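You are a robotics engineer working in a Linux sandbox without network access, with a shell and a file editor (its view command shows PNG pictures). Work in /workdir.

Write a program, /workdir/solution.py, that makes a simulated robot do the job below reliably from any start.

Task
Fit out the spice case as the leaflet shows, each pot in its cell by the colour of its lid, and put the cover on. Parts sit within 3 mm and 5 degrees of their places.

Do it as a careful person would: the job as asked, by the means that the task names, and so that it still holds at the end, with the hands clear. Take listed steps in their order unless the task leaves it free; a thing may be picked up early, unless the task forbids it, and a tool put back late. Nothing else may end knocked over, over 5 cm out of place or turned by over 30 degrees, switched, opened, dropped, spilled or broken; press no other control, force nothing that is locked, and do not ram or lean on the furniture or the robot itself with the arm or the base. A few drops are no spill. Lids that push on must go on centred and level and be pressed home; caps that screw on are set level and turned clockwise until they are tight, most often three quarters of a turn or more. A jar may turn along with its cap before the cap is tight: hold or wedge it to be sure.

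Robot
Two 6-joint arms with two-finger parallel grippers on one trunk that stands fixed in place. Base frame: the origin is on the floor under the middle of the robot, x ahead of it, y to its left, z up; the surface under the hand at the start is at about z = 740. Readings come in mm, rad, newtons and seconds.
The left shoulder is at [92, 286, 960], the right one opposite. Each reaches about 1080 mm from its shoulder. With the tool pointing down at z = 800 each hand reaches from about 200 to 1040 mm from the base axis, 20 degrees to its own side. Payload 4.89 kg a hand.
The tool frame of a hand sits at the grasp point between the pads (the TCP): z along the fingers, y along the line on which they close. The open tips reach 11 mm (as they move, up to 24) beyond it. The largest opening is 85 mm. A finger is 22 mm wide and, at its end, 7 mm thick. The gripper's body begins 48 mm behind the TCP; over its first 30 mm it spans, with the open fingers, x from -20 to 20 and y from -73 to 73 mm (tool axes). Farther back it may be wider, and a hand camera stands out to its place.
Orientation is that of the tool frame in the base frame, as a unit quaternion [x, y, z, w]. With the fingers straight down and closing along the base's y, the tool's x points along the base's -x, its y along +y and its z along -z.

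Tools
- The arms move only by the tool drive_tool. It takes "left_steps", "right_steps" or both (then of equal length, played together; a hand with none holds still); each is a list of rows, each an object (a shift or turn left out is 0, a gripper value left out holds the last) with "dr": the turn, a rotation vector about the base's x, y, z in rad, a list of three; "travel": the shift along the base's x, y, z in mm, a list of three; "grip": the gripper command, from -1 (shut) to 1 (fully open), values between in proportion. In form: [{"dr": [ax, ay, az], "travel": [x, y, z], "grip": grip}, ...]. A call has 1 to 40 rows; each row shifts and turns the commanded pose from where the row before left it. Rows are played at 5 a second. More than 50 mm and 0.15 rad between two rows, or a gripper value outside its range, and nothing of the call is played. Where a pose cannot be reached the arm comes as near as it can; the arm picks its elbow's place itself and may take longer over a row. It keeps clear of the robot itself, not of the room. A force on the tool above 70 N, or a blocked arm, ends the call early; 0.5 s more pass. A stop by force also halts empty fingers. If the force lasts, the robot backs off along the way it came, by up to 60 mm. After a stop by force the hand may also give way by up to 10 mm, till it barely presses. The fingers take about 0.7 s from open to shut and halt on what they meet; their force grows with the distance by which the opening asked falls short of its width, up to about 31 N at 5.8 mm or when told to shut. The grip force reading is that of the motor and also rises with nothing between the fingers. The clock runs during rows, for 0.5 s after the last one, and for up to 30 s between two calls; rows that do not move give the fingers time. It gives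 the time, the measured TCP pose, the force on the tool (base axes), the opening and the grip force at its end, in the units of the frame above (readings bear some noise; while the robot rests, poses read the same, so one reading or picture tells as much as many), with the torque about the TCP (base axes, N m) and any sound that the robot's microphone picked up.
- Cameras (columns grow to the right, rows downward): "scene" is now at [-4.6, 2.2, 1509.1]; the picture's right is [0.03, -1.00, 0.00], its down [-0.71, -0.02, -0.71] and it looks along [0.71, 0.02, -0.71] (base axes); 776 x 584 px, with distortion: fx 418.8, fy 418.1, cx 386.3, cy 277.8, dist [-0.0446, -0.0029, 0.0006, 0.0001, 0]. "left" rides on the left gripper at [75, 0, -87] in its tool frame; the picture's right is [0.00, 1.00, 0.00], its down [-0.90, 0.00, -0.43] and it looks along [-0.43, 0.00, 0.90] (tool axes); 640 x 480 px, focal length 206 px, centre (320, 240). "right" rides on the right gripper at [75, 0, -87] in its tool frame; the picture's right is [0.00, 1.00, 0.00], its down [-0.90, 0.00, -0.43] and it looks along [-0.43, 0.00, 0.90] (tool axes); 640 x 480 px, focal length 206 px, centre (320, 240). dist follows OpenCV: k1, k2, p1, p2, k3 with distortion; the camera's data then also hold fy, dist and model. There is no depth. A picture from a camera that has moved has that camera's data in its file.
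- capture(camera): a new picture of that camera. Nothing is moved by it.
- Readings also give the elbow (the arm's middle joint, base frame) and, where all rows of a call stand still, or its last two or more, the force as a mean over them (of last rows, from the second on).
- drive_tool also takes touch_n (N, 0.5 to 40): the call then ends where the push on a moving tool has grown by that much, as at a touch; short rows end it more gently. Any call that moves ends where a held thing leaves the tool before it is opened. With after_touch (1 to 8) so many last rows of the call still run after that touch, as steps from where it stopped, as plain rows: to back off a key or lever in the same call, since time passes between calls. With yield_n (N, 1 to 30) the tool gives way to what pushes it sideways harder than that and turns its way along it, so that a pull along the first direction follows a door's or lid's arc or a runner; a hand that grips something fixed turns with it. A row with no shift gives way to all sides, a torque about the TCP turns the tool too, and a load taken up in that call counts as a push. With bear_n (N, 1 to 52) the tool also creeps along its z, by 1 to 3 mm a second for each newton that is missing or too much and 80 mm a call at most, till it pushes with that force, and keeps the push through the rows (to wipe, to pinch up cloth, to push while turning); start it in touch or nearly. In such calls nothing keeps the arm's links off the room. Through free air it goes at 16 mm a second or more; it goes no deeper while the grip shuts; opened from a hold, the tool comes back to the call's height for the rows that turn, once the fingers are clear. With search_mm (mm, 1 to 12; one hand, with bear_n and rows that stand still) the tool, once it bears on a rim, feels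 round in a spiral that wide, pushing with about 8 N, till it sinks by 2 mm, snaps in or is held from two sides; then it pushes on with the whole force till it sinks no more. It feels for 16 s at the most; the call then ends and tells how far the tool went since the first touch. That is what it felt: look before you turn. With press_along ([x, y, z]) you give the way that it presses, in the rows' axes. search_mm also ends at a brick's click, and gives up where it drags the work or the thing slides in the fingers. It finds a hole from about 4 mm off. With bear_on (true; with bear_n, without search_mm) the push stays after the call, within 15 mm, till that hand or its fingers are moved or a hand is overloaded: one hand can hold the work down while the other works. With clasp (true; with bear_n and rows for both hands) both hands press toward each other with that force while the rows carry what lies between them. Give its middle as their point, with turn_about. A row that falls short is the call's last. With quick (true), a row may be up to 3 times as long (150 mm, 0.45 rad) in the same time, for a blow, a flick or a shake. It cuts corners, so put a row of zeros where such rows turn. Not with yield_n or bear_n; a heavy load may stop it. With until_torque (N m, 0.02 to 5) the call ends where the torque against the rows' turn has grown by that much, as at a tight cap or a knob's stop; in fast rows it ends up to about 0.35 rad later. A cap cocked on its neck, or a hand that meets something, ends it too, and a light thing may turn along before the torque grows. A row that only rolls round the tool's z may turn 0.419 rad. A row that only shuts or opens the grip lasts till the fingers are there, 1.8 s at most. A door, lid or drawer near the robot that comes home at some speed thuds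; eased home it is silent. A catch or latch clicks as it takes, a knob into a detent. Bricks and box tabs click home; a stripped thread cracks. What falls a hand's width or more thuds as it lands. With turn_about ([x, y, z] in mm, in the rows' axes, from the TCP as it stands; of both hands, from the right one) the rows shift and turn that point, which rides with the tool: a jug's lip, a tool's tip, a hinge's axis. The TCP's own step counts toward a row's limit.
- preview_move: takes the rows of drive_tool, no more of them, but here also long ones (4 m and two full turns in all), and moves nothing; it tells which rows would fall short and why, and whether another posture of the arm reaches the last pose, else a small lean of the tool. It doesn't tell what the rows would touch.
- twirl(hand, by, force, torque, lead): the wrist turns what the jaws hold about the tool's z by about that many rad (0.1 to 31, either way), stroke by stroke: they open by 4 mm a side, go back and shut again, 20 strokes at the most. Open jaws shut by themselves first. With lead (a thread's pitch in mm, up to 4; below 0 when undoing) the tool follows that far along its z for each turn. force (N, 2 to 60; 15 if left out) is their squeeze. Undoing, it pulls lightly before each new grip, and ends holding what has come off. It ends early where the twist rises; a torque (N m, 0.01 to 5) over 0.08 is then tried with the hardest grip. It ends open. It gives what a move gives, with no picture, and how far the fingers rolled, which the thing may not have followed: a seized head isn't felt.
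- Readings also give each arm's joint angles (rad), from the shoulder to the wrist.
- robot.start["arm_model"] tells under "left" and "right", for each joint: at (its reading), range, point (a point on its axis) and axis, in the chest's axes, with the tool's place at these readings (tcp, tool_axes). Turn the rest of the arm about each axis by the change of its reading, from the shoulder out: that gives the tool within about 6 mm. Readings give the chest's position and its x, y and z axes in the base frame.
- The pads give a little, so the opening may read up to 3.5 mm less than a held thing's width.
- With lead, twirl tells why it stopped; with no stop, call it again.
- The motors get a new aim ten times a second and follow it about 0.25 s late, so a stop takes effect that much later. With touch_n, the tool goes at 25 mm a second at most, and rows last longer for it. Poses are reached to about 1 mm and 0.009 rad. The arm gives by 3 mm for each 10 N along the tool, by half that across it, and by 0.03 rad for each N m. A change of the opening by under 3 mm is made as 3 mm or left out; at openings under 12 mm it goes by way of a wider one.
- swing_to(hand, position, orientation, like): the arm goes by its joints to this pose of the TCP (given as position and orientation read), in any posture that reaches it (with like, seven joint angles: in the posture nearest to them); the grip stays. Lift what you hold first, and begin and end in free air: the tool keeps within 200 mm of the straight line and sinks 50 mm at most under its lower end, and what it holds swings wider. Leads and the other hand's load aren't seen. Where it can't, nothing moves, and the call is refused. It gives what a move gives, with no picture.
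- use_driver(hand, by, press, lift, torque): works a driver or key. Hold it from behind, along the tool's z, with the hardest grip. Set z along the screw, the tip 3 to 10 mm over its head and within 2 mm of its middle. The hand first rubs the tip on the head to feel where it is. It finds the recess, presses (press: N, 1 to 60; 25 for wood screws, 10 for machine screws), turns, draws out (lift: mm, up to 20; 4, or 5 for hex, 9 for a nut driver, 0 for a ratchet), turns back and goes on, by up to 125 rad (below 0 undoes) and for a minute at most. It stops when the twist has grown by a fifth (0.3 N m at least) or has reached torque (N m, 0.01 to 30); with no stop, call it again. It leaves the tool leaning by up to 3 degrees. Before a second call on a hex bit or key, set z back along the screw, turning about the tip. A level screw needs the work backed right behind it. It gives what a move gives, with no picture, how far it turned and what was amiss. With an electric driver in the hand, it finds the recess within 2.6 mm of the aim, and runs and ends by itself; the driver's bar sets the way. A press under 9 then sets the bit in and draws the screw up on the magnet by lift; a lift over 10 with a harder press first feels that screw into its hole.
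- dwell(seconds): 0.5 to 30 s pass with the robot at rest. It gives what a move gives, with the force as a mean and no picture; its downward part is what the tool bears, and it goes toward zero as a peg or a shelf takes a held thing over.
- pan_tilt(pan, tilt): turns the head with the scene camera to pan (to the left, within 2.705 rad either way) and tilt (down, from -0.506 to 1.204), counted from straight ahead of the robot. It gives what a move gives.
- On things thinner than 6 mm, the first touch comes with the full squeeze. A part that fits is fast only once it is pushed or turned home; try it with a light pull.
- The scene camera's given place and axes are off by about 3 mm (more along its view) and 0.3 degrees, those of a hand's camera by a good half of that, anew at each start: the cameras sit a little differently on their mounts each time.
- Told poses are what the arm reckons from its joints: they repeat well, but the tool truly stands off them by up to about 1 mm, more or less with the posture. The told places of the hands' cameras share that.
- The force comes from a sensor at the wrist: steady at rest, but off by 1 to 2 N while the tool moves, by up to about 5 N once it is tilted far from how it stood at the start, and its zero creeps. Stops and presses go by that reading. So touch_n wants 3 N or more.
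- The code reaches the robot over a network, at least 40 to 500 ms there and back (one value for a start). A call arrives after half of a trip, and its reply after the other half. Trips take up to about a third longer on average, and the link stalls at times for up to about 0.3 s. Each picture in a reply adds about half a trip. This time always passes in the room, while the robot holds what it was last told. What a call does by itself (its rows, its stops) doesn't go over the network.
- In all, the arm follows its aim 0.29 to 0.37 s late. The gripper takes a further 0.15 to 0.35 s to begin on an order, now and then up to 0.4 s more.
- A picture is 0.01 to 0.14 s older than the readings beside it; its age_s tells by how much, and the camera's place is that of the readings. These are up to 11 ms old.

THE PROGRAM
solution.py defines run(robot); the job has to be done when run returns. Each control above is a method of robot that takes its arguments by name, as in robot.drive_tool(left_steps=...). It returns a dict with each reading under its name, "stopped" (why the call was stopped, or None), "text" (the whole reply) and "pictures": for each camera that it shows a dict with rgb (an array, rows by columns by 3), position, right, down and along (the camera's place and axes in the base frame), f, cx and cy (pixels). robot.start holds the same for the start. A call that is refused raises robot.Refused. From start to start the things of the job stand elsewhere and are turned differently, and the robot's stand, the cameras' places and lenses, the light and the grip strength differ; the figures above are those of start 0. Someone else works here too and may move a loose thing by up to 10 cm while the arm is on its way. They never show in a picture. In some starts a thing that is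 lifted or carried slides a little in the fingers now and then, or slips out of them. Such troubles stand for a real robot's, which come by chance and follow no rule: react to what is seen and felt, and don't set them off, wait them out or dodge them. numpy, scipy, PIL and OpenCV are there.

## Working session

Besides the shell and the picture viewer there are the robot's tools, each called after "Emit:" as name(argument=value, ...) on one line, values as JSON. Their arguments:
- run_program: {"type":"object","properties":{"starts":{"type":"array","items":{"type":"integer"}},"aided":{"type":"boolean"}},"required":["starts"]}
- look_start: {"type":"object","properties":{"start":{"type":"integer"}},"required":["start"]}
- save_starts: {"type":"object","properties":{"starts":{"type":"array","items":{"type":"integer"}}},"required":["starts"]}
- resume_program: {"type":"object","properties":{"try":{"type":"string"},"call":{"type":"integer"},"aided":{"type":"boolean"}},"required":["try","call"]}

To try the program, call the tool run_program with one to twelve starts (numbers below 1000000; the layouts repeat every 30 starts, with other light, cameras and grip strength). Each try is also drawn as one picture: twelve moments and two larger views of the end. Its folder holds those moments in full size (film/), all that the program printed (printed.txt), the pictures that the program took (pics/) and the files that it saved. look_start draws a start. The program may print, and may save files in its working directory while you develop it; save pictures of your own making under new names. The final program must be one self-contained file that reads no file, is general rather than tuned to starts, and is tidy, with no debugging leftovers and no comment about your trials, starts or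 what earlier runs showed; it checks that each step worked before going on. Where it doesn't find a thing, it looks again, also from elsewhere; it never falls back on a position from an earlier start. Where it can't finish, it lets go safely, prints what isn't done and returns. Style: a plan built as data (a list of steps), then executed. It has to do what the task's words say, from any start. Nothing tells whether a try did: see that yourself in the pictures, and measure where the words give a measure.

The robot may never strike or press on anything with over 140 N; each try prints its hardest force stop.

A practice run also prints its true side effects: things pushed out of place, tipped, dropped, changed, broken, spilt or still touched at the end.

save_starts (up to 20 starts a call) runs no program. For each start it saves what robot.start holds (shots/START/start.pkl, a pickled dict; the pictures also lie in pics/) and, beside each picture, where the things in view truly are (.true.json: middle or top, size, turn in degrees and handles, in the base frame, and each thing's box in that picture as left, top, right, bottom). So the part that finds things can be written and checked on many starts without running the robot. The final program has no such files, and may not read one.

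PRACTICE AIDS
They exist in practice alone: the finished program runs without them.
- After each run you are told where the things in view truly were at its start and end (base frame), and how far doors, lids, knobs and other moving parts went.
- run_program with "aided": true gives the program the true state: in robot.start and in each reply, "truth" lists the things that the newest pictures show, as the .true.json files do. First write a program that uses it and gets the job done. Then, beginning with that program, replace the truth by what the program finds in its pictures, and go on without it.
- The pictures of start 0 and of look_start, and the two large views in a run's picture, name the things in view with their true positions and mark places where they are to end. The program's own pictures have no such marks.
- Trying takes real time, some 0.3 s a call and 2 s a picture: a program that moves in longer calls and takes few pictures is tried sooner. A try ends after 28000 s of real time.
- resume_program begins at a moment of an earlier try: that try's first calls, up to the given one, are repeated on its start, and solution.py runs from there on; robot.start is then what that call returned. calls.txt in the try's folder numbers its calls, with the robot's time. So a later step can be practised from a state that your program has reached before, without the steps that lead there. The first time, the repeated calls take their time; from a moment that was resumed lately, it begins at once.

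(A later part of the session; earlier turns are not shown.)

```bash
cd /workdir && cat src/4_job.py
```

```text
# ---------------------------------------------------------------- the job

LEAFLET = (("red", "orange", "yellow", "green"),       # the lids from above, back row first
           ("teal", "blue", "purple", "pink"),
           ("brown", "black", "grey", "white"))
LEAFLET_FOOT = 90                                      # how far beyond the table's middle it stands


@dataclass
class Grip:
    """How the fingers take hold of one kind of part."""
    width: float                # between the fingers
    opening: float              # of the fingers as they come down
    tips: float                 # the height on the part that the fingertips reach down to
    turns: tuple                # the turns that leave it the same
    places: tuple               # where along it the fingers may take it after a fall
    tilts: tuple                # and how the hand may then be tilted

    def hand(self, x, turn, tilt):
        """The hand's pose in the part's frame."""
        pads = pose(x, 0, self.tips + 8 + abs(tilt) / 10, turn, tilt)
        return pads @ pose(z=fingertip(self.width) - 8)


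@dataclass
class Handling(Grip):
    """How one kind of part is gripped and brought home."""
    seatings: tuple             # the turns in which it may be put into the case
    easy_tilt: float            # the tilt for reach beyond which a change of hands is better
    most_tilt: float
    length: float               # half of it, where its ends have to meet the case
    entry: float                # how far over its seat it begins to engage
    clearance: float            # by how much it may be off there
    home: float                 # from how far over its seat nothing can stop it any more
    play: tuple                 # how far it may have shifted in the fingers
    slack: float = 3            # how far along it may lie from its place once it is in the case
    ledge: tuple = ()           # how far inward, back and up from its seat it is pressed level
    catches: tuple = ()         # heights over its seat at which it may catch, and if by its sides

    @property
    def pivot(self):
        return 0, 0, self.tips + 12


ALONG = (0, -20, 20, -40, 40, -60, 60, -75, 75, -95, 95)
DIVIDER = dict(width=8, opening=22, tips=14, places=ALONG, tilts=(0, -20, 20), clearance=0.5,
               home=6, play=(8, 0.4, 3, 0.003, 0.04, 0.005))
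HANDLING = {
    "long divider": Handling(
        turns=(0, 180), seatings=(0, 180), easy_tilt=20, most_tilt=35, length=105, entry=44,
        ledge=(0, 10, 36), catches=((44, True), (36, True), (28, False)), **DIVIDER),
    "short divider": Handling(
        turns=(0,), seatings=(0,), easy_tilt=17, most_tilt=30, length=81, entry=36,
        ledge=(11, -10, 36), catches=((36, True), (28, False), (18, False)), **DIVIDER),
    "pot": Handling(
        width=42, opening=56, tips=43, turns=tuple(range(0, 360, 15)), places=(0,),
        tilts=(0, -20, 20, -45, 45, 60), seatings=(45, 135, 225, 315), easy_tilt=10, most_tilt=25,
        length=0, entry=36, clearance=1.2, home=22, play=(4, 0.7, 3, 0.003, 0.01, 1e-4)),
    "tube": Handling(
        width=24, opening=36, tips=7, turns=(0, 180), places=ALONG, tilts=(0,), seatings=(0, 180),
        easy_tilt=10, most_tilt=35, length=75, entry=14, clearance=1.0, home=5,
        play=(10, 1, 3, 1e-4, 0.03, 0.01), slack=7, ledge=(0, 0, 0)),
    "cover": Handling(
        width=28, opening=50, tips=52, turns=(0, 180), places=(0,), tilts=(0,), seatings=(0, 180),
        easy_tilt=10, most_tilt=35, length=110, entry=8, clearance=0.7, home=2.5,
        play=(3, 1, 3, 0.01, 0.03, 0.05)),
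}
WALL_GRIP = Grip(width=12, opening=26, tips=20, turns=(0, 180), places=(-26, 26), tilts=(0,))
# Further grips after a fall, each with the frame that it is given in and the attitude in which
# the thing is then laid on the table.
LYING_GRIPS = {
    "lying pot": (
        (Grip(42, 55, 8, (0, 180), (0, -19, 19), (0, -25, 25, -45, 45)), pose(), pose()),
        (Grip(66, 79, 8, (90, 270), (0,), (0,)), pose(), pose())),
    "flat divider": (
        (Grip(36, 48, -10, (0, 180), ALONG, (0,)), pose(), pose()),
        (Grip(36, 46, 1.5, (0, 180), ALONG, (0,)), pose(), pose()),
        (Grip(8, 22, 18, (0, 180), ALONG, (0,)), pose(0, 18, 4, roll=90), pose(z=15, roll=-55))),
}


@dataclass
class Step:
    part: str
    place: np.ndarray           # in the case's frame


def build_plan():
    """The leaflet's steps in their order."""
    plan = [Step("long divider", pose(0, y, FLOOR)) for y in LONG_SLOTS]
    plan += [Step("short divider", pose(x, 18.75, FLOOR, 90)) for x in SHORT_SLOTS]
    plan += [Step(colour + " pot", pose(x, y, FLOOR))
             for y, row in zip(CELL_ROWS, LEAFLET) for x, colour in zip(CELL_COLUMNS, row)]
    return plan + [Step("tube", pose(0, TUBE_ROW, CRADLE)), Step("cover", pose(0, 0, RIM))]


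@dataclass
class Carry:
    """One way to take a thing from where it is to a place."""
    arm: Arm
    width: float
    opening: float
    pick: np.ndarray            # the hand's pose in the thing's frame
    hold: np.ndarray            # the same once the fingers have squared it up
    turn: float = 0.0           # which of its like turns that frame is given
    seating: float = 0.0        # the turn in which it is put down
    cost: float = 0.0
    attitude: np.ndarray = None     # how the thing is laid down, if this is no grip from its top
    spot: np.ndarray = None         # where it is laid, if it cannot be righted from this grip


def at_height(matrix, z):
    return shifted(matrix, z=z - matrix[2, 3])


def backed_off(hand, way):
    """A hand's pose raised so that its fingers slide along what is between them."""
    across = hand[:3, 1]
    return shifted(hand, *way * unit((0, 0, 1) - across[2] * across))


def hover_over(thing):
    return max(HOVER, thing.pose[2, 3] + 95)


class Bench:
    """The robot, and what it knows of the things on the table."""

    def __init__(self, robot, plan):
        self.robot, self.plan = robot, plan
        readings = dict(robot.start)
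        self.arms = [Arm(robot, side, readings) for side in ("left", "right")]
        shapes = {shape.kind: shape for shape in (
            long_divider_shape(), short_divider_shape(), tube_shape(), cover_shape())}
        shapes.update({colour + " pot": pot_shape(colour) for colour in LID_COLOURS})
        self.shapes, self.case = shapes, Thing("case", case_shape())
        self.parts = [Thing(step.part, shapes[step.part]) for step in plan]
        head = robot.start["pictures"]["scene"]
        eye, along = np.asarray(head["position"]), np.asarray(head["along"])
        self.table = table_top(eye + along * (TABLE - eye[2]) / along[2], 300, 800, 0)
        self.head_mount = np.zeros(6)
        self.overview = []                    # the views of the last survey
        self.vacated = []                     # where the held thing could be put back

    @property
    def things(self):
        return [thing for thing in [self.case] + self.parts if thing.pose is not None]

    @property
    def fitted(self):
        return [part for part in self.parts if part.fitted]

    @property
    def far_limit(self):
        return self.table.pose[0, 3] + LEAFLET_FOOT

    def take_over(self, arm):
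        """Give one arm the room over the table."""
        for other in self.arms:
            if other is not arm:
                other.park()

    def look(self, arm=None):
        """A new view from a hand, or from the head."""
        camera = arm.side if arm else "scene"
        picture = self.robot.capture(camera=camera)["pictures"][camera]
        if not arm:
            return View(picture, self.table, self.head_mount)
        view = View(picture, self.table, arm.mount, arm.opening)
        arm.note_camera(view.told)
        return view

    def look_from(self, arm, hand, opening=None):
        self.take_over(arm)
        arm.travel(hand, opening)
        return self.look(arm)

    def look_round(self, arm, hand):
        """Views of what is beneath a hand's pose from three sides."""
        heading = arm.posture(hand)[0]
        return [self.look_from(arm, pose(*hand[:3, 3], heading + turn), 85)
                for turn in (-105, 0, 105)]

    def nearest_arm(self, place):
        return min(self.arms, key=lambda arm: norm(arm.shoulder - place[:3, 3]))

    # ------------------------------------------------------------ finding things

    def find_case(self, shift):
        """Find table and case, and learn from the case how each camera truly sits."""
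        self.take_over(None)
        scene = self.look()
        self.table = find_table(scene, self.table.pose[:2, 3]) or self.table
        middle = self.table.pose[:2, 3]
        score, guess = search([scene], self.case.shape, TABLE, middle, 600, step=4)[0]
        if score < 0.15:
            raise Trouble("the case is not in sight")
        self.case.inspected = False
        for arm in sorted(self.arms, key=lambda arm: norm(arm.shoulder - guess[:3, 3])):
            high = pose(*guess[:2, 3] + (0, shift / 2), HOVER + 70, arm.posture(guess)[0], -12)
            views = [self.look_from(arm, high, 85)]
            views += self.look_round(arm, at_height(high, HOVER - 12 + abs(shift) / 2))
            if not self.case.inspected:
                self.face_case(views, guess)
            self.case.pose = at_height(self.case.pose, TABLE)
            fit(views, self.case, reaches=(14, 8, 8, 5, 3, 2, 2, 2), calibrate=True)
            if min(fit([view], self.case, play=[1e-4] * 6, reaches=(2,)) for view in views) < 0.45:
                arm.mount[:] = 0
                raise Trouble("the views of the case do not agree")
            guess = self.case.pose
        self.take_over(None)
        scene, rough = self.look(), Thing("case", self.case.shape, self.case.pose)
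        if fit([scene], rough, reaches=(8, 5, 3, 2)) > 0.4:
            error = (self.case.pose - rough.pose)[:3, 3]
            self.head_mount[:3] += error @ scene.camera[:3, :3]

    def face_case(self, views, guess):
        """Settle which side of the case is its front, by its proportions and its slots."""
        place = search(views, self.case.shape, TABLE, guess[:2, 3], 130, step=2)[0][1]
        ranking = []
        for turn in (0, 90, 180, 270):
            self.case.pose = place @ pose(yaw=turn)
            support = fit(views[:1], self.case, reaches=(8, 5, 3, 2))
            ranking.append((slot_darkness(views, self.case.pose) + support, self.case.pose))
        ranking = best_first(ranking)
        if ranking[0][0] < ranking[1][0] + 0.05:
            raise Trouble("it is not clear which side of the case is its front")
        self.case.pose, self.case.inspected = ranking[0][1], True

    def is_covered(self, below=CLEAR - 25):
        """Whether the cover is over the case; by default, so low that their edges run together."""
        return any(part.name == "cover" and part.covers(self.case.pose[:3, 3])
                   and part.pose[2, 3] < below for part in self.things)

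    def track_case(self, *views):
        """Bring the case, and what sits in it, up to date with new views."""
        if self.is_covered():
            return True
        case, before, fitted = self.case, self.case.pose, self.fitted
        dividers = [part for part in fitted
                    if "divider" in part.name and not self.is_covered(np.inf)]

        def attempt(start):
            case.move_to(at_height(start, TABLE), fitted)
            start, hiding = case.pose, [thing for thing in self.things if thing not in dividers]
            support = fit(views, case, hiding[1:], (3, 3, 0.3, 1e-4, 1e-4, 0.02), riders=dividers)
            found = case.pose
            case.move_to(start, dividers)
            return support, found

        support, found = attempt(before)
        if support < 0.8:
            rim = replace(case.shape, patches=case.shape.patches[1:])
            yaws = yaw_of(before) + np.arange(-40, 41, 2.0)
            for _, guess in search(views, rim, TABLE, before[:2, 3], 140, yaws, 2, 3):
                rival = attempt(guess)
                if rival[0] > support + 0.05:
                    support, found = rival
        case.move_to(found if support > 0.5 else before, fitted)
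        return support > 0.5

    def survey(self, shift):
        """Look over the whole table with all cameras and find every part that is still loose."""
        x, y = self.table.pose[:2, 3]
        views = []
        for arm, (back, out) in product(self.arms, ((250, 130), (80, 320), (250, 430))):
            aside = np.sign(arm.shoulder[1]) * out + shift
            hand = pose(x - back - abs(shift) / 3, y + aside, TABLE + 290, pitch=-8)
            views.append(self.look_from(arm, hand, 85))
        self.take_over(None)
        self.overview = views + [self.look()]
        if not self.track_case(*views):
            raise Trouble("the case is not where it was")
        loose = [part for part in self.parts if not part.fitted]
        plain = [part for part in loose if not part.misses and not part.is_stray]
        for part in loose:
            part.lose()
            part.shape, part.inspected = self.shapes[part.name], False
        self.pick_out(plain, 0.25)
        self.pick_out(plain, 0.2)
        for part in sorted(loose, key=plain.__contains__):
            if part.pose is None:
                self.seek(part)
        self.pick_out(loose, 0.1)

    def pick_out(self, parts, least):
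        """Find in the overview those of some parts that stand upright and show with some merit."""
        def way_gone(part, seen):
            return np.inf if part.last_seen is None else norm((seen.pose - part.last_seen)[:3, 3])

        def claimant(seen):
            alike = [part for part in parts if part.pose is None and part.shape is seen.shape]
            return min(alike, key=lambda part: way_gone(part, seen), default=None)

        missing, found = [part for part in parts if part.pose is None], []
        searches = [(shape, self.table.pose, 680, 2 * count + 1, None)
                    for shape, count in Counter(part.shape for part in missing).items()]
        searches += [(part.shape, part.last_seen, 2, 1, [yaw_of(part.last_seen)])
                     for part in missing if part.last_seen is not None]
        for shape, centre, radius, count, yaws in searches:
            for merit, seen in sightings(self.overview, shape, centre[:2, 3], radius, count,
                                         self.things, step=3, reach=3, yaws=yaws):
                unmoved = way_gone(claimant(seen), seen) < 6
                if merit + 0.12 * unmoved > least:
                    found.append((merit + unmoved, seen))
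        for _, seen in best_first(found):
            if claimant(seen) and self.has_room(seen, self.things):
                claimant(seen).pose = seen.pose

    def strays(self, views, part, centre, radius, count, step, reach):
        """Where and how a missing part may lie, by some views; each sighting with its merit."""
< truncated lines 312-765 >
...es not go home")

    def set_in(self, arm, place):
        """Set the held thing into its place, trying a little to each side if it catches."""
        thing, how = arm.held, HANDLING[arm.held.shape.kind]
        for shift in (0, 0), (0, 0), (0, 1), (0, -1), (1, 0), (-1, 0):
            goal = self.come_down(arm, place)
            self.line_up(arm, goal @ pose(*1.5 * how.clearance * np.array(shift), how.entry + 3))
            if self.lower(arm, goal) < 2:
                return
            self.allow_for_slide(arm, goal[2, 3] + how.entry)
            self.sight(arm)
            if thing.pose[2, 3] - goal[2, 3] < how.home:
                return
        raise Trouble(f"the {thing.name} does not go home")

    def check_seat(self, arm, thing, place):
        """Whether a thing is seen in its place in the case, from here or from another side."""
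        how, heading = HANDLING[thing.shape.kind], arm.posture(arm.aim)[0]
        for turn in (None, 0, 90, -90):
            if turn is not None:
                arm.travel(pose(*arm.aim[:3, 3], heading + turn), 85)
            view = self.look(arm)
            self.track_case(view)
            goal = thing.pose = self.case.pose @ place
            support = fit([view], thing, self.things, (how.slack, 3, 1.5, 0.01, 0.02, 0.02),
                          (2 * how.slack - 1, how.slack, 3, 2, 2))
            seen, thing.pose = thing.pose, goal
            if (support > 0.4 and apart(seen, goal) < 3 and norm(turn_between(goal, seen)) < 0.08
                    and -6 < (seen - goal)[2, 3] < min(how.home, 6)):
                return True
        return False

    def put_in(self, arm, place):
        """Bring the held thing home and let go; take it again if it is not seen to sit there."""
        thing, how = arm.held, HANDLING[arm.held.shape.kind]
        insert = self.slot_in if how.catches else self.set_in
        for last in (False, True):
            insert(arm, place)
            hand = arm.aim
            self.let_go(arm)
            thing.fitted = True
            if self.check_seat(arm, thing, place):
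                return
            if last:
                print(f"The {thing.name} was felt to go home, but no picture bears that out.")
                return
            arm.travel(at_height(hand, arm.aim[2, 3]), how.width + 9)
            arm.grasp(hand, how.width)
            arm.hold(thing, thing.pose)

    def landings(self, arm):
        """Places where an arm can set down what it holds, each turned as suits the arm best."""
        def strain(place):
            hand = place @ inv(arm.grip)
            return (arm.posture(hand)[2] / 100) ** 2 + 3 * hand[0, 2]

        thing = arm.held
        turns = range(0, 360, 15 if thing.shape.kind == "pot" else 180)
        for spot in self.vacated + self.free_spots(thing):
            places = [spot @ pose(yaw=turn) for turn in turns]
            places = [place for place in places
                      if self.allows(arm, place @ inv(arm.grip), arm.opening + 9, thing)]
            if places:
                yield min(places, key=strain)

    def free_hands(self):
        """Set down whatever is still held, and take both hands out of the way."""
        for arm in self.arms:
            for place in islice(self.landings(arm), 6) if arm.held else ():
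                with suppress(Trouble):
                    self.set_down(arm, place)
                if not arm.held:
                    break
            if arm.held:
                raise Trouble(f"there is no room to set the {arm.held.name} down")
        self.take_over(None)

    # ------------------------------------------------------------ what has fallen

    def grips_on(self, thing, place):
        """Every grip that an arm can get on a stray thing at a place."""
        grips = [(HANDLING[self.shapes[thing.name].kind], thing.shape.standing, None)]
        grips += LYING_GRIPS.get(thing.shape.kind, ())
        for (grip, frame, attitude), arm in product(grips, self.arms):
            turns = {*grip.turns, grip.turns[0] + 180}
            for x, turn, tilt in product(grip.places, turns, grip.tilts):
                pick = frame @ grip.hand(x, turn, tilt)
                hand = place @ pick
                if (abs(x) < thing.shape.extent[0] and slant_of(hand) < 50
                        and self.allows(arm, hand, grip.opening, thing)):
                    cost = (slant_of(hand) / 15 + 10 * abs(hand[2, 1]) + abs(tilt) / 10
                            + abs(x) / 30 + grip.tips / 8 + (arm.posture(hand)[2] / 80) ** 2
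                            - min(self.room(hand, grip.opening, thing), 8)
                            - 12 * self.seen_through(apply(hand, tip_points(grip.opening)))
                            + sum(20 * ramp(apart(hand, miss), 35, 0) for miss in thing.misses))
                    yield Carry(arm, grip.width, grip.opening, pick, pick,
                                cost=cost, attitude=attitude)

    @staticmethod
    def can_right(thing, carry):
        """Whether a thing can be turned upright from a grip, if need be with the other hand."""
        top_inward = carry.pick[1, 1] * np.sign(carry.arm.shoulder[1]) < -0.5
        return carry.attitude is None or ("divider" in thing.name and top_inward)

    def hand_over(self, giver):
        """Pass a divider that is held by its edges to the other hand, which takes its faces."""
        taker, thing = next(arm for arm in self.arms if arm is not giver), giver.held
        how, side = HANDLING[thing.name], np.sign(giver.shoulder[1])
        meeting = pose(self.table.pose[0, 3] - 190, 0, TABLE + 150, roll=-45 * side)
        giver.move(at_height(giver.aim, meeting[2, 3]), meeting, pace=STEADY, settle=2)
        held_at = inv(giver.grip)[0, 3]
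        upright = thing.pose @ thing.shape.standing
        hand = upright @ how.hand(held_at - np.copysign(60, held_at), 90 + 90 * side, 0)
        taker.travel(hand @ pose(z=60), how.opening + 6)
        try:
            taker.grasp(hand, how.width)
        except Trouble:
            taker.move(hand @ pose(z=60), taker.home)
            raise
        giver.held = None
        taker.hold(thing, thing.pose)
        giver.set_opening(56)
        giver.move(giver.aim @ pose(z=60), pace=SLOW)
        giver.park()
        return taker

    def plan_rescue(self, thing):
        """The best grip from which a stray thing is righted, or laid where that can be done."""
        @cache
        def suits(index):
            return any(self.can_right(thing, way) for way in self.grips_on(thing, spots[index]))

        spots = [spot @ pose(yaw=turn) for spot in self.free_spots(thing) for turn in (0, 180)]
        for carry in sorted(self.grips_on(thing, thing.pose),
                            key=lambda way: way.cost - 15 * self.can_right(thing, way)):
            if self.can_right(thing, carry):
                return carry
            for index, spot in enumerate(spots):
                carry.spot = spot @ carry.attitude
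                hand = carry.spot @ carry.pick
                if self.allows(carry.arm, hand, carry.opening, thing) and suits(index):
                    return carry
        return None

    def drags(self, thing):
        """The ways in which a stray thing can be drawn along under the shut fingers."""
        body = max(thing.shape.solids, key=lambda solid: solid.half[0])
        middle, yaw = apply(thing.pose, body.middle), yaw_of(thing.pose)
        top = middle[2] + body.half[1:] @ np.abs(thing.pose[2, 1:3])
        hands = [pose(*middle[:2], top, pitch=lean) @ pose(z=fingertip(0), yaw=yaw + turn)
                 for lean, turn in product((0, -12), (0, 90, 180, 270))]
        holds = sorted(product(self.arms, hands),
                       key=lambda pair: abs(pair[0].posture(pair[1])[2]) + 10 * slant_of(pair[1]))
        for length, turn in sorted(product((25, 45, 70, 110, 190), range(0, 360, 45)),
                                   key=lambda way: way[0] * (2.5 if way[1] % 180 else 1)):
            shift = pose(yaw=yaw + turn)[:3, 0] * length
            stages = [shift * share for share in np.linspace(0, 1, 3 + length // 40)]
            if (self.table.covers(middle + shift, -30)
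                    and all(self.has_way(thing, stage, -1) for stage in stages)):
                for arm, hand in holds:
                    if all(self.allows(arm, shifted(hand, *stage), 0, thing) for stage in stages):
                        yield arm, hand, shift
                        break

    def plan_drag(self, thing, legs):
        """The first of so many drags that bring a stray thing to where it can be gripped."""
        start = thing.pose
        for arm, hand, shift in self.drags(thing):
            thing.pose = end = shifted(start, *shift - 10 * unit(shift))
            helps = self.plan_drag(thing, legs - 1) if legs > 1 else any(self.grips_on(thing, end))
            thing.pose = start
            if helps:
                return arm, hand, shift
        return None

    def drag(self, arm, hand, shift):
        self.take_over(arm)
        arm.travel(at_height(hand, max(HOVER, hand[2, 3] + 50)), 0)
        arm.move(shifted(hand, z=20), pace=SLOW)
        if arm.move(shifted(hand, z=-12), pace=CREEP, touch=4):
            with suppress(Trouble):
                arm.move(shifted(arm.aim, *shift), pace=4, bear_n=6)
        arm.move(shifted(arm.aim, z=50), pace=SLOW, settle=2)
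        arm.aim = arm.hand                    # bearing down has shifted it

    def hindrance(self, thing):
        """A loose part that keeps the fingers from a stray thing."""
        near = [(thing.distance(other.spine).min(), other, other.pose) for other in self.things[1:]
                if not other.fitted and not other.is_stray]
        try:
            for gap, other, _ in sorted(near, key=lambda entry: entry[0]):
                other.pose = None
                if gap < 90 and any(self.grips_on(thing, thing.pose)):
                    return other
        finally:
            for _, other, place in near:
                other.pose = place
        raise Trouble(f"the {thing.name} lies where the fingers cannot get at it")

    def move_aside(self, thing, stray):
        """Stand a part well away from a stray one."""
        if len(thing.shape.levels) > 1 and not thing.inspected:
            return self.inspect(thing)
        for spot in self.free_spots(thing):
            if not stray.covers(spot[:3, 3], 60 + thing.shape.extent[1]):
                carry = self.best_carry(thing, thing.pose, spot, HANDLING[thing.shape.kind].turns)
                if carry:
                    if self.pick_up(thing, carry):
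                        self.set_down(carry.arm, spot @ pose(yaw=carry.seating))
                    return None
        raise Trouble(f"the {thing.name} cannot be moved out of the way")

    def stand_up(self, thing, carry):
        """Put a stray thing back on its foot, or first lay it where there is room to do so."""
        arm = carry.arm
        with suppress(Trouble):
            self.pick_up(thing, carry)
        if not arm.held:
            return
        self.vacated = []
        arm.move(shifted(arm.aim, z=max(CLEAR + 10 - thing.spine[:, 2].min(), 15)), pace=SLOW)
        if carry.spot is not None:
            self.set_down(arm, carry.spot)
            return
        if carry.attitude is not None:
            arm = self.hand_over(arm)
        upright = thing.pose @ thing.shape.standing
        thing.shape = self.shapes[thing.name]
        arm.hold(thing, upright @ pose(yaw=yaw_of(inv(upright) @ arm.hand)))
        self.free_hands()

    def recover(self, stray):
        """Do the next thing that helps a stray part to its foot."""
        if not stray.inspected:
            return self.seek(stray)
        stray.inspected = False
        if carry := self.plan_rescue(stray):
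            return self.stand_up(stray, carry)
        if way := self.plan_drag(stray, 1) or self.plan_drag(stray, 2):
            return self.drag(*way)
        return self.move_aside(self.hindrance(stray), stray)

    # ------------------------------------------------------------ the steps

    def carry_out(self, step):
        """Do one step of the plan, and see that it is done."""
        for _ in range(20):
            goal = self.case.pose @ step.place
            if any(part.name == step.part and apart(part.pose, goal) < 9 for part in self.fitted):
                return
            loose = [part for part in self.things if part.name == step.part and not part.fitted]
            if not loose:
                raise Trouble(f"no {step.part} is in sight")
            thing = min(loose, key=lambda part: (not part.is_stray, part.pose[2, 3] > TABLE + 9,
                                                 part.pose[0, 3]))
            if len(thing.shape.levels) > 1 and not thing.inspected:
                self.inspect(thing)
            if thing.is_stray:
                self.recover(thing)
                continue
            how = HANDLING[thing.shape.kind]
            carry = self.best_carry(thing, thing.pose, goal, how.seatings)
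            awkward = not carry or carry.cost > how.easy_tilt + 4.5
            relay = awkward and self.plan_relay(thing, goal, carry.cost - 4 if carry else np.inf)
            if relay:
                carry, spot = relay
                if self.pick_up(thing, carry):
                    self.set_down(carry.arm, spot @ pose(yaw=carry.seating))
            elif not carry or len(thing.misses) > 1:      # get it out as after a fall
                stray = thing.as_stray()
                thing.shape, thing.pose, thing.inspected = stray.shape, stray.pose, True
            elif self.pick_up(thing, carry):
                self.put_in(carry.arm, step.place @ pose(yaw=carry.seating))
        raise Trouble(f"the {step.part} does not stay where it is seen")

    def see_through(self, step):
        """Carry a step out; after any trouble look over the table anew, from elsewhere."""
        for shift in (0, 20, -60, 60, -20, 90, -90, 40, -40, 10):
            try:
                if shift or not self.overview or not self.in_reach():
                    self.free_hands()
                    if not self.overview:
                        self.find_case(shift)
                    self.survey(shift)
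                if not self.in_reach() and (way := self.plan_draw()):
                    self.draw_case(*way)
                self.carry_out(step)
                return True
            except Trouble as trouble:
                print(f"Trouble with the {step.part}: {trouble}.")
        return False


def run(robot):
    plan = build_plan()
    bench = Bench(robot, plan)
    undone = list(dropwhile(bench.see_through, plan))
    try:
        bench.free_hands()
    except Trouble as trouble:
        print(f"The hands are not clear: {trouble}.")
    if undone:
        print("Not done:", ", ".join(step.part for step in undone))
    else:
        print("The case is fitted out and covered.")
```

```bash
cd /workdir && sed -n 310,560p src/4_job.py
```

```text
    def strays(self, views, part, centre, radius, count, step, reach):
        """Where and how a missing part may lie, by some views; each sighting with its merit."""
        others = self.things
        alike = [other for other in others[1:] if other.shape.tone is part.shape.tone]
        views, shape = [view.without(alike) for view in views], self.shapes[part.name]
        found = stray_sightings(views, shape, centre[:2, 3], radius, count, others, step, reach)
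        return [(merit, seen) for merit, seen in found
                if merit > 0.1 and self.has_room(seen, others)]

    def hunches(self, part):
        """Places that are worth a close look for a missing part, the likeliest first."""
        if part.last_seen is not None:
            yield part.last_seen
        for centre, radius in (part.last_seen, 200), (self.table.pose, 680):
            if centre is not None:
                for _, seen in self.strays(self.overview, part, centre, radius, 5, 4, 3):
                    yield seen.pose

    def seek(self, part):
        """Find a part that may lie anyhow, by looking closely wherever it might be."""
        part.lose()
        visited, found = [], [(0.2, None)]
        for place in self.hunches(part):
            while len(visited) < 6 and all(apart(place, other) > 50 for other in visited):
                visited.append(place)
                over = pose(min(place[0, 3], self.table.pose[0, 3]), place[1, 3], HOVER + 35)
                views = self.look_round(self.nearest_arm(place), over)
                for merit, seen in self.strays(views, part, place, 110, 3, 2.5, 5)[:1]:
                    if apart(seen.pose, place) <= 50:
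                        found = best_first(found + [(merit, seen)])
                    place = seen.pose
            if found[0][0] > 0.27:
                break
        if found[0][1]:
            self.adopt(part, found[0][1])

    def adopt(self, part, seen):
        """Take a sighting for a part; what nearly stands as usual, or lies flat, does so."""
        stray, plain = seen.shape, self.shapes[part.name]
        part.shape, part.pose, part.inspected = stray, seen.pose, True
        rests = [(plain, stray.standing, level) for level in plain.levels] + [(stray, pose(), 0)]
        for shape, frame, level in () if self.case.covers(seen.pose[:3, 3]) else rests:
            place = pose(z=TABLE + level, yaw=yaw_of(seen.pose @ frame)) @ inv(frame)
            x, y, _ = apply(seen.pose, stray.pivot) - apply(place, stray.pivot)
            resting = Thing(part.name, stray, shifted(place, x, y))
            if (slant_of(seen.pose @ frame) < (12 if plain.period else 22)
                    and np.abs(resting.spine - seen.spine)[:, 2].max() < 5):
                part.shape, part.pose, part.inspected = shape, resting.pose @ frame, shape is stray
                return

    def has_room(self, thing, others):
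        """Whether a thing can be where it is seen: over the table, not afloat, clear of others."""
        height = thing.pose[2, 3] - thing.shape.extent[1] * abs(thing.pose[2, 1]) - TABLE
        borne = height < RACK_TOP + 4 or any(other.covers(thing.spine).any() for other in others)
        return (borne and self.table.covers(thing.pose[:3, 3])
                and not any(overlap(thing, other) for other in others))

    def confirm(self, views, thing):
        """Measure a loose thing in close views; look round it if it is no longer there."""
        shape, others = thing.shape, [other for other in self.things if other is not thing]
        near = yaw_of(thing.pose) + np.arange(-6, 7, 1.5) if shape.period else None
        rounds = (12 * len(views), len(views), 1, near), (140, 4, 2, None)
        if thing.is_stray:
            play, rounds = (*(3 - 2.5 * np.abs(thing.pose[2, :3])), 0.02, 0.02, 0.02), ()
            if fit(views, thing, others, play, (6, 3, 2, 2), shape.pivot) > 0.35:
                return
        levels = sorted(np.add(TABLE, shape.levels), key=lambda z: abs(z - thing.pose[2, 3]))
        for radius, count, step, yaws in rounds:
            for merit, seen in sightings(views, shape, thing.pose[:2, 3], radius, count, others,
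                                         step, 8, yaws, levels[:len(views)]):
                unmoved = norm((seen.pose - thing.pose)[:3, 3]) < 3
                if merit + 0.06 * unmoved > 0.16 and self.has_room(seen, others):
                    turn = yaw_of(seen.pose) - yaw_of(thing.pose)
                    thing.pose = seen.pose @ pose(yaw=wrap(turn, shape.period or 1e-6) - turn)
                    return
        thing.misses += (thing.pose,)
        thing.lose()
        raise Trouble(f"the {thing.name} is not where it was")

    def inspect(self, thing):
        """See from the side how high a long thing lies, which way up, and which way round."""
        arm = self.nearest_arm(thing.pose)
        heading = arm.posture(thing.pose)[0]
        yaw = heading + wrap(yaw_of(thing.pose) + 90 - heading, 180)
        over = pose(*thing.pose[:2, 3], hover_over(thing), yaw)
        tilt = pose(pitch=0 if arm.reaches(over) else -15)
        views = [self.look_from(arm, over @ pose(-50) @ tilt)]
        for back in (0, -140):
            views.append(self.look_from(arm, over @ pose(-back) @ tilt))
            self.confirm(views, thing)
            turned_round = Thing(thing.name, thing.shape, thing.pose @ pose(yaw=180))
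            upside_down, verdict = thing.as_stray(180), 1
            if "divider" in thing.name:
                if evidence(views, thing, (upside_down, thing.as_stray()), self.things) > 0.5:
                    return self.adopt(thing, upside_down)
            if thing.name == "short divider":
                verdict = evidence(views, thing, (thing, turned_round), self.things)
            if abs(verdict) > 0.5:
                thing.pose, thing.inspected = (thing if verdict > 0 else turned_round).pose, True
                return None
        thing.misses += (thing.pose,)
        raise Trouble("the ends of a short divider cannot be told apart")

    # ------------------------------------------------------------ choosing how

    def seen_through(self, points):
        """The share of some points behind which a view of the survey shows the bare table."""
        return np.max([bare_table(view.colours(points)) * view.shows(points)
                       for view in self.overview], 0).mean()

    def has_way(self, thing, shift, margin):
        """Whether the room that a thing would newly take up after a shift is free."""
        points = apply(thing.pose, thing.shape.footprint) + shift
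        fresh = points[~thing.covers(points, (8, 3))]
        return not len(fresh) or (
            all(other.distance(fresh).min() > margin for other in self.things if other is not thing)
            and (fresh[:, 2].min() > TABLE + 55 or self.seen_through(fresh) > 0.9))

    def room(self, hand, opening, thing):
        """The least gap between a hand at a pose and all things but one."""
        points = apply(hand, hand_points(opening))
        return min([other.distance(points).min() for other in self.things
                    if other is not thing and apart(other.pose, hand) < 320], default=50)

    def allows(self, arm, hand, opening, thing):
        """Whether an arm can come down to a pose, clear of the things, the table and, where
        the hand is tilted, the leaflet on the far half of the table."""
        camera, wrist = apply(hand, [(-95, 0, 75), (0, 0, 150)])
        return (camera[2] > TABLE + 30 and wrist[0] < max(hand[0, 3] + 30, self.far_limit)
                and arm.reaches(hand) and arm.reaches(shifted(hand, z=30), 2)
                and apply(hand, hand_points(opening))[:, 2].min() > TABLE
                and self.room(hand, opening, thing) > 1)

    def ledge(self, how, goal):
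        """Where, near its place, a part can rest on the case without catching anywhere."""
        place, (inward, back, up) = inv(self.case.pose) @ goal, how.ledge or (0, 0, 0)
        return self.case.pose @ shifted(place, -np.copysign(inward, place[0, 3] - 1), back, up)

    def plan_carry(self, arm, thing, start, goal, seatings):
        """The plainest grip with which an arm can take a thing at start and put it at goal."""
        how = HANDLING[thing.shape.kind]
        flips = (0, 180) if len(how.turns) == 1 else (0,)
        leans = (0, -4, 4, -8, 8) if "divider" in thing.name else (0,)

        def strain(hand, part):
            raised = shifted(hand, z=CLEAR - part[2, 3])
            if not (arm.reaches(hand) and arm.reaches(raised)):
                return np.inf
            _, spare, twist = arm.posture(raised)
            return (twist / 100) ** 2 + ramp(spare, 20, 0)

        best, least, stops = None, np.inf, (goal, self.ledge(how, goal))
        tilts = sorted(range(-how.most_tilt, how.most_tilt + 1, 5), key=abs)
        for tilt, flip in product(tilts, flips):
            tilt_cost = max(tilt, -1.08 * tilt)       # with the camera low, it sees less
            if least < tilt_cost:
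                break
            hold = how.hand(0, flip, tilt)
            put_cost, seating = min(
                (max(strain(at @ pose(yaw=turn) @ hold, at) for at in stops), turn)
                for turn in seatings)
            for turn, lean in product(how.turns, leans) if put_cost < np.inf else ():
                pick = pose(z=5, roll=lean) @ pose(z=-5) @ hold
                hand = start @ pose(yaw=turn) @ pick
                cost = tilt_cost + 4 * abs(lean) + put_cost + strain(hand, start)
                if cost < least:
                    gap = self.room(hand, how.opening, thing)
                    cost += 12 * ramp(gap, 14, 0) ** 2
                    if gap > 1.5 + 2 * len(thing.misses) and cost < least:
                        best = Carry(arm, how.width, how.opening, pick, hold, turn, seating, cost)
                        least = cost
        return best

    def best_carry(self, thing, start, goal, seatings):
        ways = [self.plan_carry(arm, thing, start, goal, seatings) for arm in self.arms]
        return min(filter(None, ways), key=lambda way: way.cost, default=None)

    def free_spots(self, thing):
        """Places on the bare table, in easy reach of both arms, where a thing can stand."""
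        step = 4
        grid = square_grid(self.table.pose[:2, 3], 700, step)
        ground = np.dstack([grid, np.full(grid.shape[:2], TABLE + 10)])
        planes = [view.level(grid, TABLE) for view in self.overview]
        bare = np.max([bare_table(cv2.blur(rgb, (2, 2))) * seen for rgb, seen in planes], 0) > 0.5
        bare &= self.table.covers(ground, -25) & (grid[..., 0] < self.far_limit)
        for other in self.things:
            bare &= ~other.covers(ground, 3)
        room = step * cv2.distanceTransform(np.uint8(bare), cv2.DIST_L2, 5)
        farthest = np.max([norm(grid - arm.shoulder[:2], axis=-1) for arm in self.arms], 0)
        extent, is_round, spots = thing.shape.extent, thing.shape.kind == "pot", []
        for yaw in (0,) if is_round else range(0, 180, 15):
            ground_plan = np.abs(square_grid((0, 0), norm(extent), step) @ pose(yaw=yaw)[:2, :2])
            gap = cv2.erode(room, np.uint8((ground_plan <= extent).all(-1)))
            gap = np.minimum(gap, room - 20)
            merit = np.where(gap > 6, np.minimum(gap, 35) - 0.3 * np.maximum(farthest - 850, 0)
                             - 0.02 * norm(grid - self.case.pose[:2, 3], axis=-1), -np.inf)
            for _ in range(8 if is_round else 2):
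                peak = np.unravel_index(merit.argmax(), merit.shape)
                if merit[peak] > -50:
                    spots.append((merit[peak], pose(*grid[peak], TABLE, yaw)))
                merit[norm(grid - grid[peak], axis=-1) < 40] = -np.inf
        return [spot for _, spot in best_first(spots)]

    def plan_relay(self, thing, goal, limit):
        """A carry to a spot from which the other arm takes the thing on more easily."""
        how = HANDLING[thing.shape.kind]
        for spot in self.free_spots(thing)[:8]:
            first = self.best_carry(thing, thing.pose, spot, how.turns)
            second = self.best_carry(thing, spot, goal, how.seatings)
            if first and second and first.arm is not second.arm and second.cost < limit:
                return first, spot
        return None

    def in_reach(self, shift=()):
        """Whether the places still to be filled are in easy reach, now or after a shift."""
        def reached(step):
            how, goal = HANDLING[self.shapes[step.part].kind], self.case.pose @ step.place
            stops = [at_height(shifted(at, *shift), CLEAR) for at in (goal, self.ledge(how, goal))]
            return any(all(arm.reaches(at @ how.hand(0, turn + flip, tilt)) for at in stops)
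                       for tilt, arm, turn, flip in product(
                           (0, 10, -10, 20, -20), self.arms, how.seatings, (0, 180)))

        return all(map(reached, self.plan[len(self.fitted):]))

    def plan_draw(self):
        """The shortest way to draw the case into reach by one of its walls."""
        case, arm = self.case, self.nearest_arm(self.case.pose)
        walls = [case.pose @ pose(yaw=turn) @ pose(y=half - WALL_GRIP.width / 2)
                 for turn, half in zip((90, 180, 270, 0), cycle(case.shape.extent))]
        hands = [wall @ WALL_GRIP.hand(x, turn, 0)
                 for wall, x, turn in product(walls, WALL_GRIP.places, WALL_GRIP.turns)]
        for length, turn in product((20, 32, 44, 60, 80, 100), (0, 25, -25, 50, -50)):
            inward = -pose(yaw=arm.posture(case.pose)[0] + turn)[:3, 0]
            shift = length * inward
            if self.in_reach(shift - 8 * inward) and self.has_way(case, shift, 2):
                hands.sort(key=lambda hand: abs(arm.posture(hand)[2]) / 9 - hand[:3, 3] @ inward)
                for hand in hands:
                    if all(self.allows(arm, end, WALL_GRIP.opening, case)
                           for end in (hand, shifted(hand, *shift))):
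                        return arm, hand, shift
        return None

    # ------------------------------------------------------------ handling things

    def draw_case(self, arm, hand, shift):
        before = self.case.pose
        view = self.look_from(arm, at_height(hand, HOVER + 30), WALL_GRIP.opening)
        if not self.track_case(view) or apart(before, self.case.pose) > 4:
            raise Trouble("the case is not where it was")
        arm.move(shifted(hand, z=35), pace=SLOW)
        arm.grasp(hand, WALL_GRIP.width)
```

```bash
cd /workdir && sed -n 560,768p src/4_job.py
```

```text
        arm.grasp(hand, WALL_GRIP.width)
        try:
            arm.move(shifted(hand, *shift), pace=CREEP, touch=25, settle=2)
        finally:
            self.case.move_to(shifted(before, *(arm.hand - hand)[:2, 3]), self.fitted)
            self.let_go(arm)

    def pick_up(self, thing, carry):
        """Grip a thing and lift it clear.  Returns False if it turns out to have been moved."""
        arm = carry.arm
        expected = thing.pose = thing.pose @ pose(yaw=carry.turn)
        over = at_height(expected @ carry.pick, hover_over(thing))
        self.confirm([self.look_from(arm, over, carry.opening)], thing)
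        hand = thing.pose @ carry.pick
        if (apart(expected, thing.pose) > 8 or norm(turn_between(expected, thing.pose)) > 0.15
                or not arm.reaches(hand, 2)):
            thing.inspected = False
            return False
        poised = backed_off(hand, max(32, over[2, 3] - 25 - hand[2, 3]))
        arm.move(poised, pace=SLOW)
        thing.misses += (hand,)
        try:
            arm.grasp(hand, carry.width)
        except Trouble:
            arm.move(poised, pace=SLOW)
            raise
        thing.misses = ()
        self.vacated = [thing.pose] if thing.pose[2, 3] < TABLE + RACK - 3 else []
        off = (inv(thing.pose) @ arm.hand - carry.pick)[:3, 3] * (1 - np.abs(carry.hold[:3, 1]))
        arm.hold(thing, arm.hand @ inv(shifted(carry.hold, *off)))
        return True

    def way_up(self, thing):
        """The shifts that raise a thing to the height of travel.  From the table's edge it is
        drawn in as soon as there is room."""
        foot, shift = apply(thing.pose, thing.shape.footprint), np.zeros(3)
        inward = np.array([(9, 0, 0), (7, 7, 0), (7, -7, 0)])
        for rise in np.linspace(0, CLEAR - thing.pose[2, 3], 10)[1:]:
            shift = np.array([*shift[:2], rise])
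            yield shift
            while shift[0] < 70 and not self.table.covers(foot + shift - (55, 0, 0)).all():
                steps = [step for step in inward if self.has_way(thing, shift + 1.6 * step, 5)]
                if not steps:
                    break
                shift = shift + steps[0]
                yield shift

    def bring_over(self, arm, goal):
        """Carry the held thing over a place; long things turn only on the robot's side of it."""
        if arm.held.pose[2, 3] < CLEAR - 10:
            arm.move(*(shifted(arm.aim, *shift) for shift in self.way_up(arm.held)), pace=SLOW)
        target = at_height(goal, CLEAR) @ inv(arm.grip)
        waypoints = [target]
        if arm.held.shape.extent[0] > 50 and apart(arm.aim, target) > 50:
            limit = self.case.pose[0, 3] - 30
            waypoints[:0] = [shifted(end, x=min(limit - end[0, 3], 0)) for end in (arm.aim, target)]
        arm.move(*waypoints, pace=STEADY, settle=2)

    def measure_held(self, arm, view, squared=False):
        """See how a thing sits in the fingers; unless just squared, it may have slid or swung."""
        thing, how = arm.held, HANDLING[arm.held.shape.kind]
        taken = arm.hand @ arm.first_grip

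        def attempt(start, play, doubt):
            thing.pose = start
            foot = [Thing("foot", pot_foot_shape(), start)] if thing.shape.kind == "pot" else []
            support = fit([view], thing, (), play, (12, 6, 3, 2, 2), how.pivot, foot)
            return support - doubt - 0.15 * (thing.pose[2, 3] > taken[2, 3] + 2.5), thing.pose

        ranking = [attempt(taken, np.multiply(how.play, (1, 1, 0.1, 1, 0.1, 1)), 0)]
        if not squared and ranking[0][0] < 0.9:
            for slide, swing in product((0, 5, 10, 15, 20), (0, -7, 7)):
                start = turned(shifted(taken, z=-slide), how.pivot, pitch=swing)
                ranking.append(attempt(start, how.play, 0.1 + 0.005 * abs(swing)))
        support, place = max(ranking, key=lambda pair: pair[0])
        if support > 0.35:
            arm.grip = inv(arm.hand) @ place
        thing.pose = arm.hand @ arm.grip
        if support <= 0.35:
            raise Trouble(f"the {thing.name} does not sit in the fingers as it should")

    def measure_swing(self, arm):
        """By how much the held thing has swung in the fingers since it was last measured."""
        held = arm.held
        probe = Thing(held.name, held.shape, held.pose)
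        fit([self.look(arm)], probe, (), (1e-4, 0.3, 1e-4, 1e-4, 0.1, 0.003), (6, 3, 2),
            HANDLING[held.shape.kind].pivot)
        return np.degrees(turn_between(held.pose, probe.pose) @ held.pose[:3, 1])

    def allow_for_slide(self, arm, top):
        """A held thing that touches down higher than the top beneath it has slid by that much."""
        if arm.held.pose[2, 3] > top + 2.5:
            arm.hold(arm.held, at_height(arm.held.pose, top))

    def square_up(self, arm, ledge):
        """Press a long thing on the case, so that it sits level and at a known height."""
        thing = arm.held
        arm.move(at_height(ledge, CLEAR - 20) @ inv(arm.grip), pace=SLOW)
        if not arm.move(shifted(ledge, z=-9 - arm.sag) @ inv(arm.grip), pace=CREEP, touch=9):
            raise Trouble(f"the {thing.name} did not meet the case")
        slope = np.degrees(np.arcsin(thing.pose[2, 0]))
        level = turned(thing.pose, HANDLING[thing.shape.kind].pivot, pitch=slope)
        arm.hold(thing, at_height(level, ledge[2, 3]))
        arm.move(shifted(ledge, z=16) @ inv(arm.grip), pace=SLOW, settle=1)

    def line_up(self, arm, target):
        """Bring the held thing to a pose, making up for what the arm falls short by."""
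        how = HANDLING[arm.held.shape.kind]
        wanted = target @ inv(arm.grip)
        arm.move(wanted, pace=CREEP, settle=3)
        for tolerance in how.clearance * np.array([0.5, 0.5, 0.6, 0.7, 0.8, 1.0]):
            miss = inv(target) @ arm.held.pose
            askew = abs(miss[1, 0]) * how.length > 2 * tolerance
            if np.abs(miss[:2, 3]).max() < tolerance and not askew:
                break
            x, y = 0.5 * (target - arm.held.pose)[:2, 3]
            step = np.array([x, y, 0, 0, 0, -0.5 * miss[1, 0] * askew])
            aim = nudge(step, wanted[:3, 3]) @ arm.aim
            arm.move(shifted(aim, z=2), aim, pace=CREEP, settle=3)

    def feel_in(self, arm, goal):
        """Lower a divider a little past each edge that can catch it.  A caught end pushes back
        or swings up.  Returns that end (1 or -1; 0 for none) and whether its side was caught."""
        free_force, free_moment = arm.force, arm.moment
        for height, sideways in HANDLING[arm.held.shape.kind].catches:
            drop = arm.held.pose[2, 3] - (goal[2, 3] + height - 5)
            stopped = arm.move(shifted(arm.aim, z=-drop), pace=CREEP, touch=14, settle=4)
            tipping = (arm.moment - free_moment) @ goal[:3, 1]
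            swing = self.measure_swing(arm) if arm.held.name == "long divider" else 0
            if stopped or (arm.force - free_force)[2] + 10 * abs(tipping) > 3 or abs(swing) > 1.3:
                return (1 if 10 * tipping + swing < 0 else -1), sideways
        return 0, False

    def lower(self, arm, goal):
        """Lower the held thing till it rests on something; returns its height over the goal."""
        drop = arm.held.pose[2, 3] - goal[2, 3] + arm.sag + 6
        arm.move(shifted(arm.aim, z=-drop), pace=CREEP, touch=6)
        return arm.held.pose[2, 3] - goal[2, 3]

    def let_go(self, arm):
        width = arm.opening
        arm.held = None
        arm.set_opening(width + 9)
        free = backed_off(arm.aim, 30)
        arm.move(free, at_height(free, max(HOVER, free[2, 3] + 10)), pace=SLOW, settle=1)

    def set_down(self, arm, spot):
        thing = arm.held
        self.bring_over(arm, spot)
        if not thing.is_stray:
            with suppress(Trouble):
                self.measure_held(arm, self.look(arm))
        arm.move(at_height(spot, CLEAR - 5) @ inv(arm.grip), pace=SLOW)
        blocked = arm.move(shifted(spot, z=8) @ inv(arm.grip), pace=5, touch=4)
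        if blocked or self.lower(arm, spot) > 5:
            raise Trouble(f"something is in the way where the {thing.name} was to stand")
        self.let_go(arm)

    def sight(self, arm, squared=False):
        """Measure the held thing and the case in one picture; tells if the case has kept still."""
        if self.is_covered():
            return True
        view, before = self.look(arm), self.case.pose
        self.measure_held(arm, view, squared)
        if not self.track_case(view):
            raise Trouble("the case is not where it was")
        return apart(before, self.case.pose) < 6

    def come_down(self, arm, place):
        """Bring the held thing to just over its place, both measured anew; returns that place."""
        how = HANDLING[arm.held.shape.kind]
        for _ in range(5):
            self.bring_over(arm, self.case.pose @ place)
            if not self.sight(arm):
                continue
            goal = self.case.pose @ place
            mouth, ledge = shifted(goal, z=how.entry + 8), self.ledge(how, goal)
            if not all(arm.reaches(stop @ inv(arm.grip), 2) for stop in (mouth, ledge)):
                raise Trouble(f"the place of the {arm.held.name} has got out of reach")
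            if how.ledge:
                self.square_up(arm, ledge)
            else:
                arm.move(at_height(goal, CLEAR - 10) @ inv(arm.grip), pace=SLOW)
            if arm.move(mouth @ inv(arm.grip), pace=5, touch=4):
                self.allow_for_slide(arm, goal[2, 3] + how.entry)
            elif self.sight(arm, squared=bool(how.ledge)):
                return self.case.pose @ place
        raise Trouble(f"the {arm.held.name} does not come down to its place")

    def slot_in(self, arm, place):
        """Work a divider into its slots, aiming each new try away from what caught the last."""
        how = HANDLING[arm.held.shape.kind]
        along, aside = 0.0, {-1: 0.0, 1: 0.0}
        sidesteps = {end: cycle((0.7, -0.7, 1.4, -1.4, 0)) for end in aside}
        for _ in range(9):
            goal = self.come_down(arm, place)
            twist = np.degrees((aside[1] - aside[-1]) / (2 * how.length))
            self.line_up(arm, goal @ pose(along, (aside[1] + aside[-1]) / 2, how.entry + 3, twist))
            end, sideways = self.feel_in(arm, goal)
            if sideways:
                aside[end] = next(sidesteps[end])
            elif end:
                along -= 0.6 * end
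            elif self.lower(arm, goal) < 2:
                return
        raise Trouble(f"the {arm.held.name} does not go home")

    def set_in(self, arm, place):
        """Set the held thing into its place, trying a little to each side if it catches."""
```

```bash
cd /workdir && grep -nE '^\[c(17[5-9]|18[0-9]|19[0-4]) ' runs/037_start63/printed.txt | cut -c1-230 | head -50; sed -n 180,196p runs/037_start63/calls.txt | cut -c1-200
```

```text
92:[c175 p55 t344]   felt 3 (0, False) <+0.2><+0.4><-0.1> (0.06 0.13 22.70 | -0.03 0.1 0.1) 0.6/-0.01 0.4/-0.05 0.4/0.06
93:[c176 p55 t346]   lowered () (0.27 0.06 -0.10 | -0.03 0.1 0.1) [ 0.45 -0.22  2.5 ] [0.07 0.06 0.03]
94:[c179 p56 t350]   case change (-0.43 -0.32 -0.16 | -0.04 0.0 -0.0) sup 0.99 True
95:[c179 p56 t350]   seat long divider True (0.04 -0.00 -0.19 | 0.04 -0.1 -0.0) sup 0.99 looks 1
96:[c179 p56 t350] STEP short divider (-53.00 18.75 8.00 | 90.00 0.0 0.0)
97:[c184 p58 t359]   confirm short divider (566.30 -410.80 758.01 | 86.69 0.0 0.0) moved (-1.63 -0.55 1.65 | 0.12 0.0 0.0) [0.4, 0.17]
98:[c184 p58 t359]   evidence flip -0.50
99:[c184 p58 t359]   evidence step -2.00
100:[c184 p58 t359]   pick right cost 3.2 (0.00 0.00 38.00 | 0.00 0.0 0.0) 0 0
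101:[c186 p59 t364]   confirm short divider (565.98 -410.54 757.92 | -93.30 0.0 0.0) moved (-0.24 -0.33 -0.09 | 0.01 0.0 0.0) [0.59]
102:[c189 p59 t369]   picked True 8.1 31.2
103:[c190 p59 t371] TEXT ['stopped in row 7 (right hand): the held thing left the tool; the commanded pose is now the measured one']
104:[c190 p59 t371]   ! carry_out the short divider slipped out of the fingers sup 1.00
106:[c191 p59 t372] TEXT ['heard: thud']
107:[c194 p60 t380]       TRUTH short divider [ 297. -348.    4.] -63.0 tilt 90
180 355.2 s drive_tool
181 357.6 s drive_tool
182 357.7 s capture
183 359.3 s drive_tool
184 359.4 s capture
185 363.5 s drive_tool
186 363.6 s capture
187 365.1 s drive_tool
188 367.7 s drive_tool
189 369.3 s drive_tool
190 371.3 s drive_tool
191 372.5 s drive_tool
192 376.5 s drive_tool
193 380.3 s drive_tool
194 380.4 s capture
195 382.8 s drive_tool
196 382.9 s capture
```

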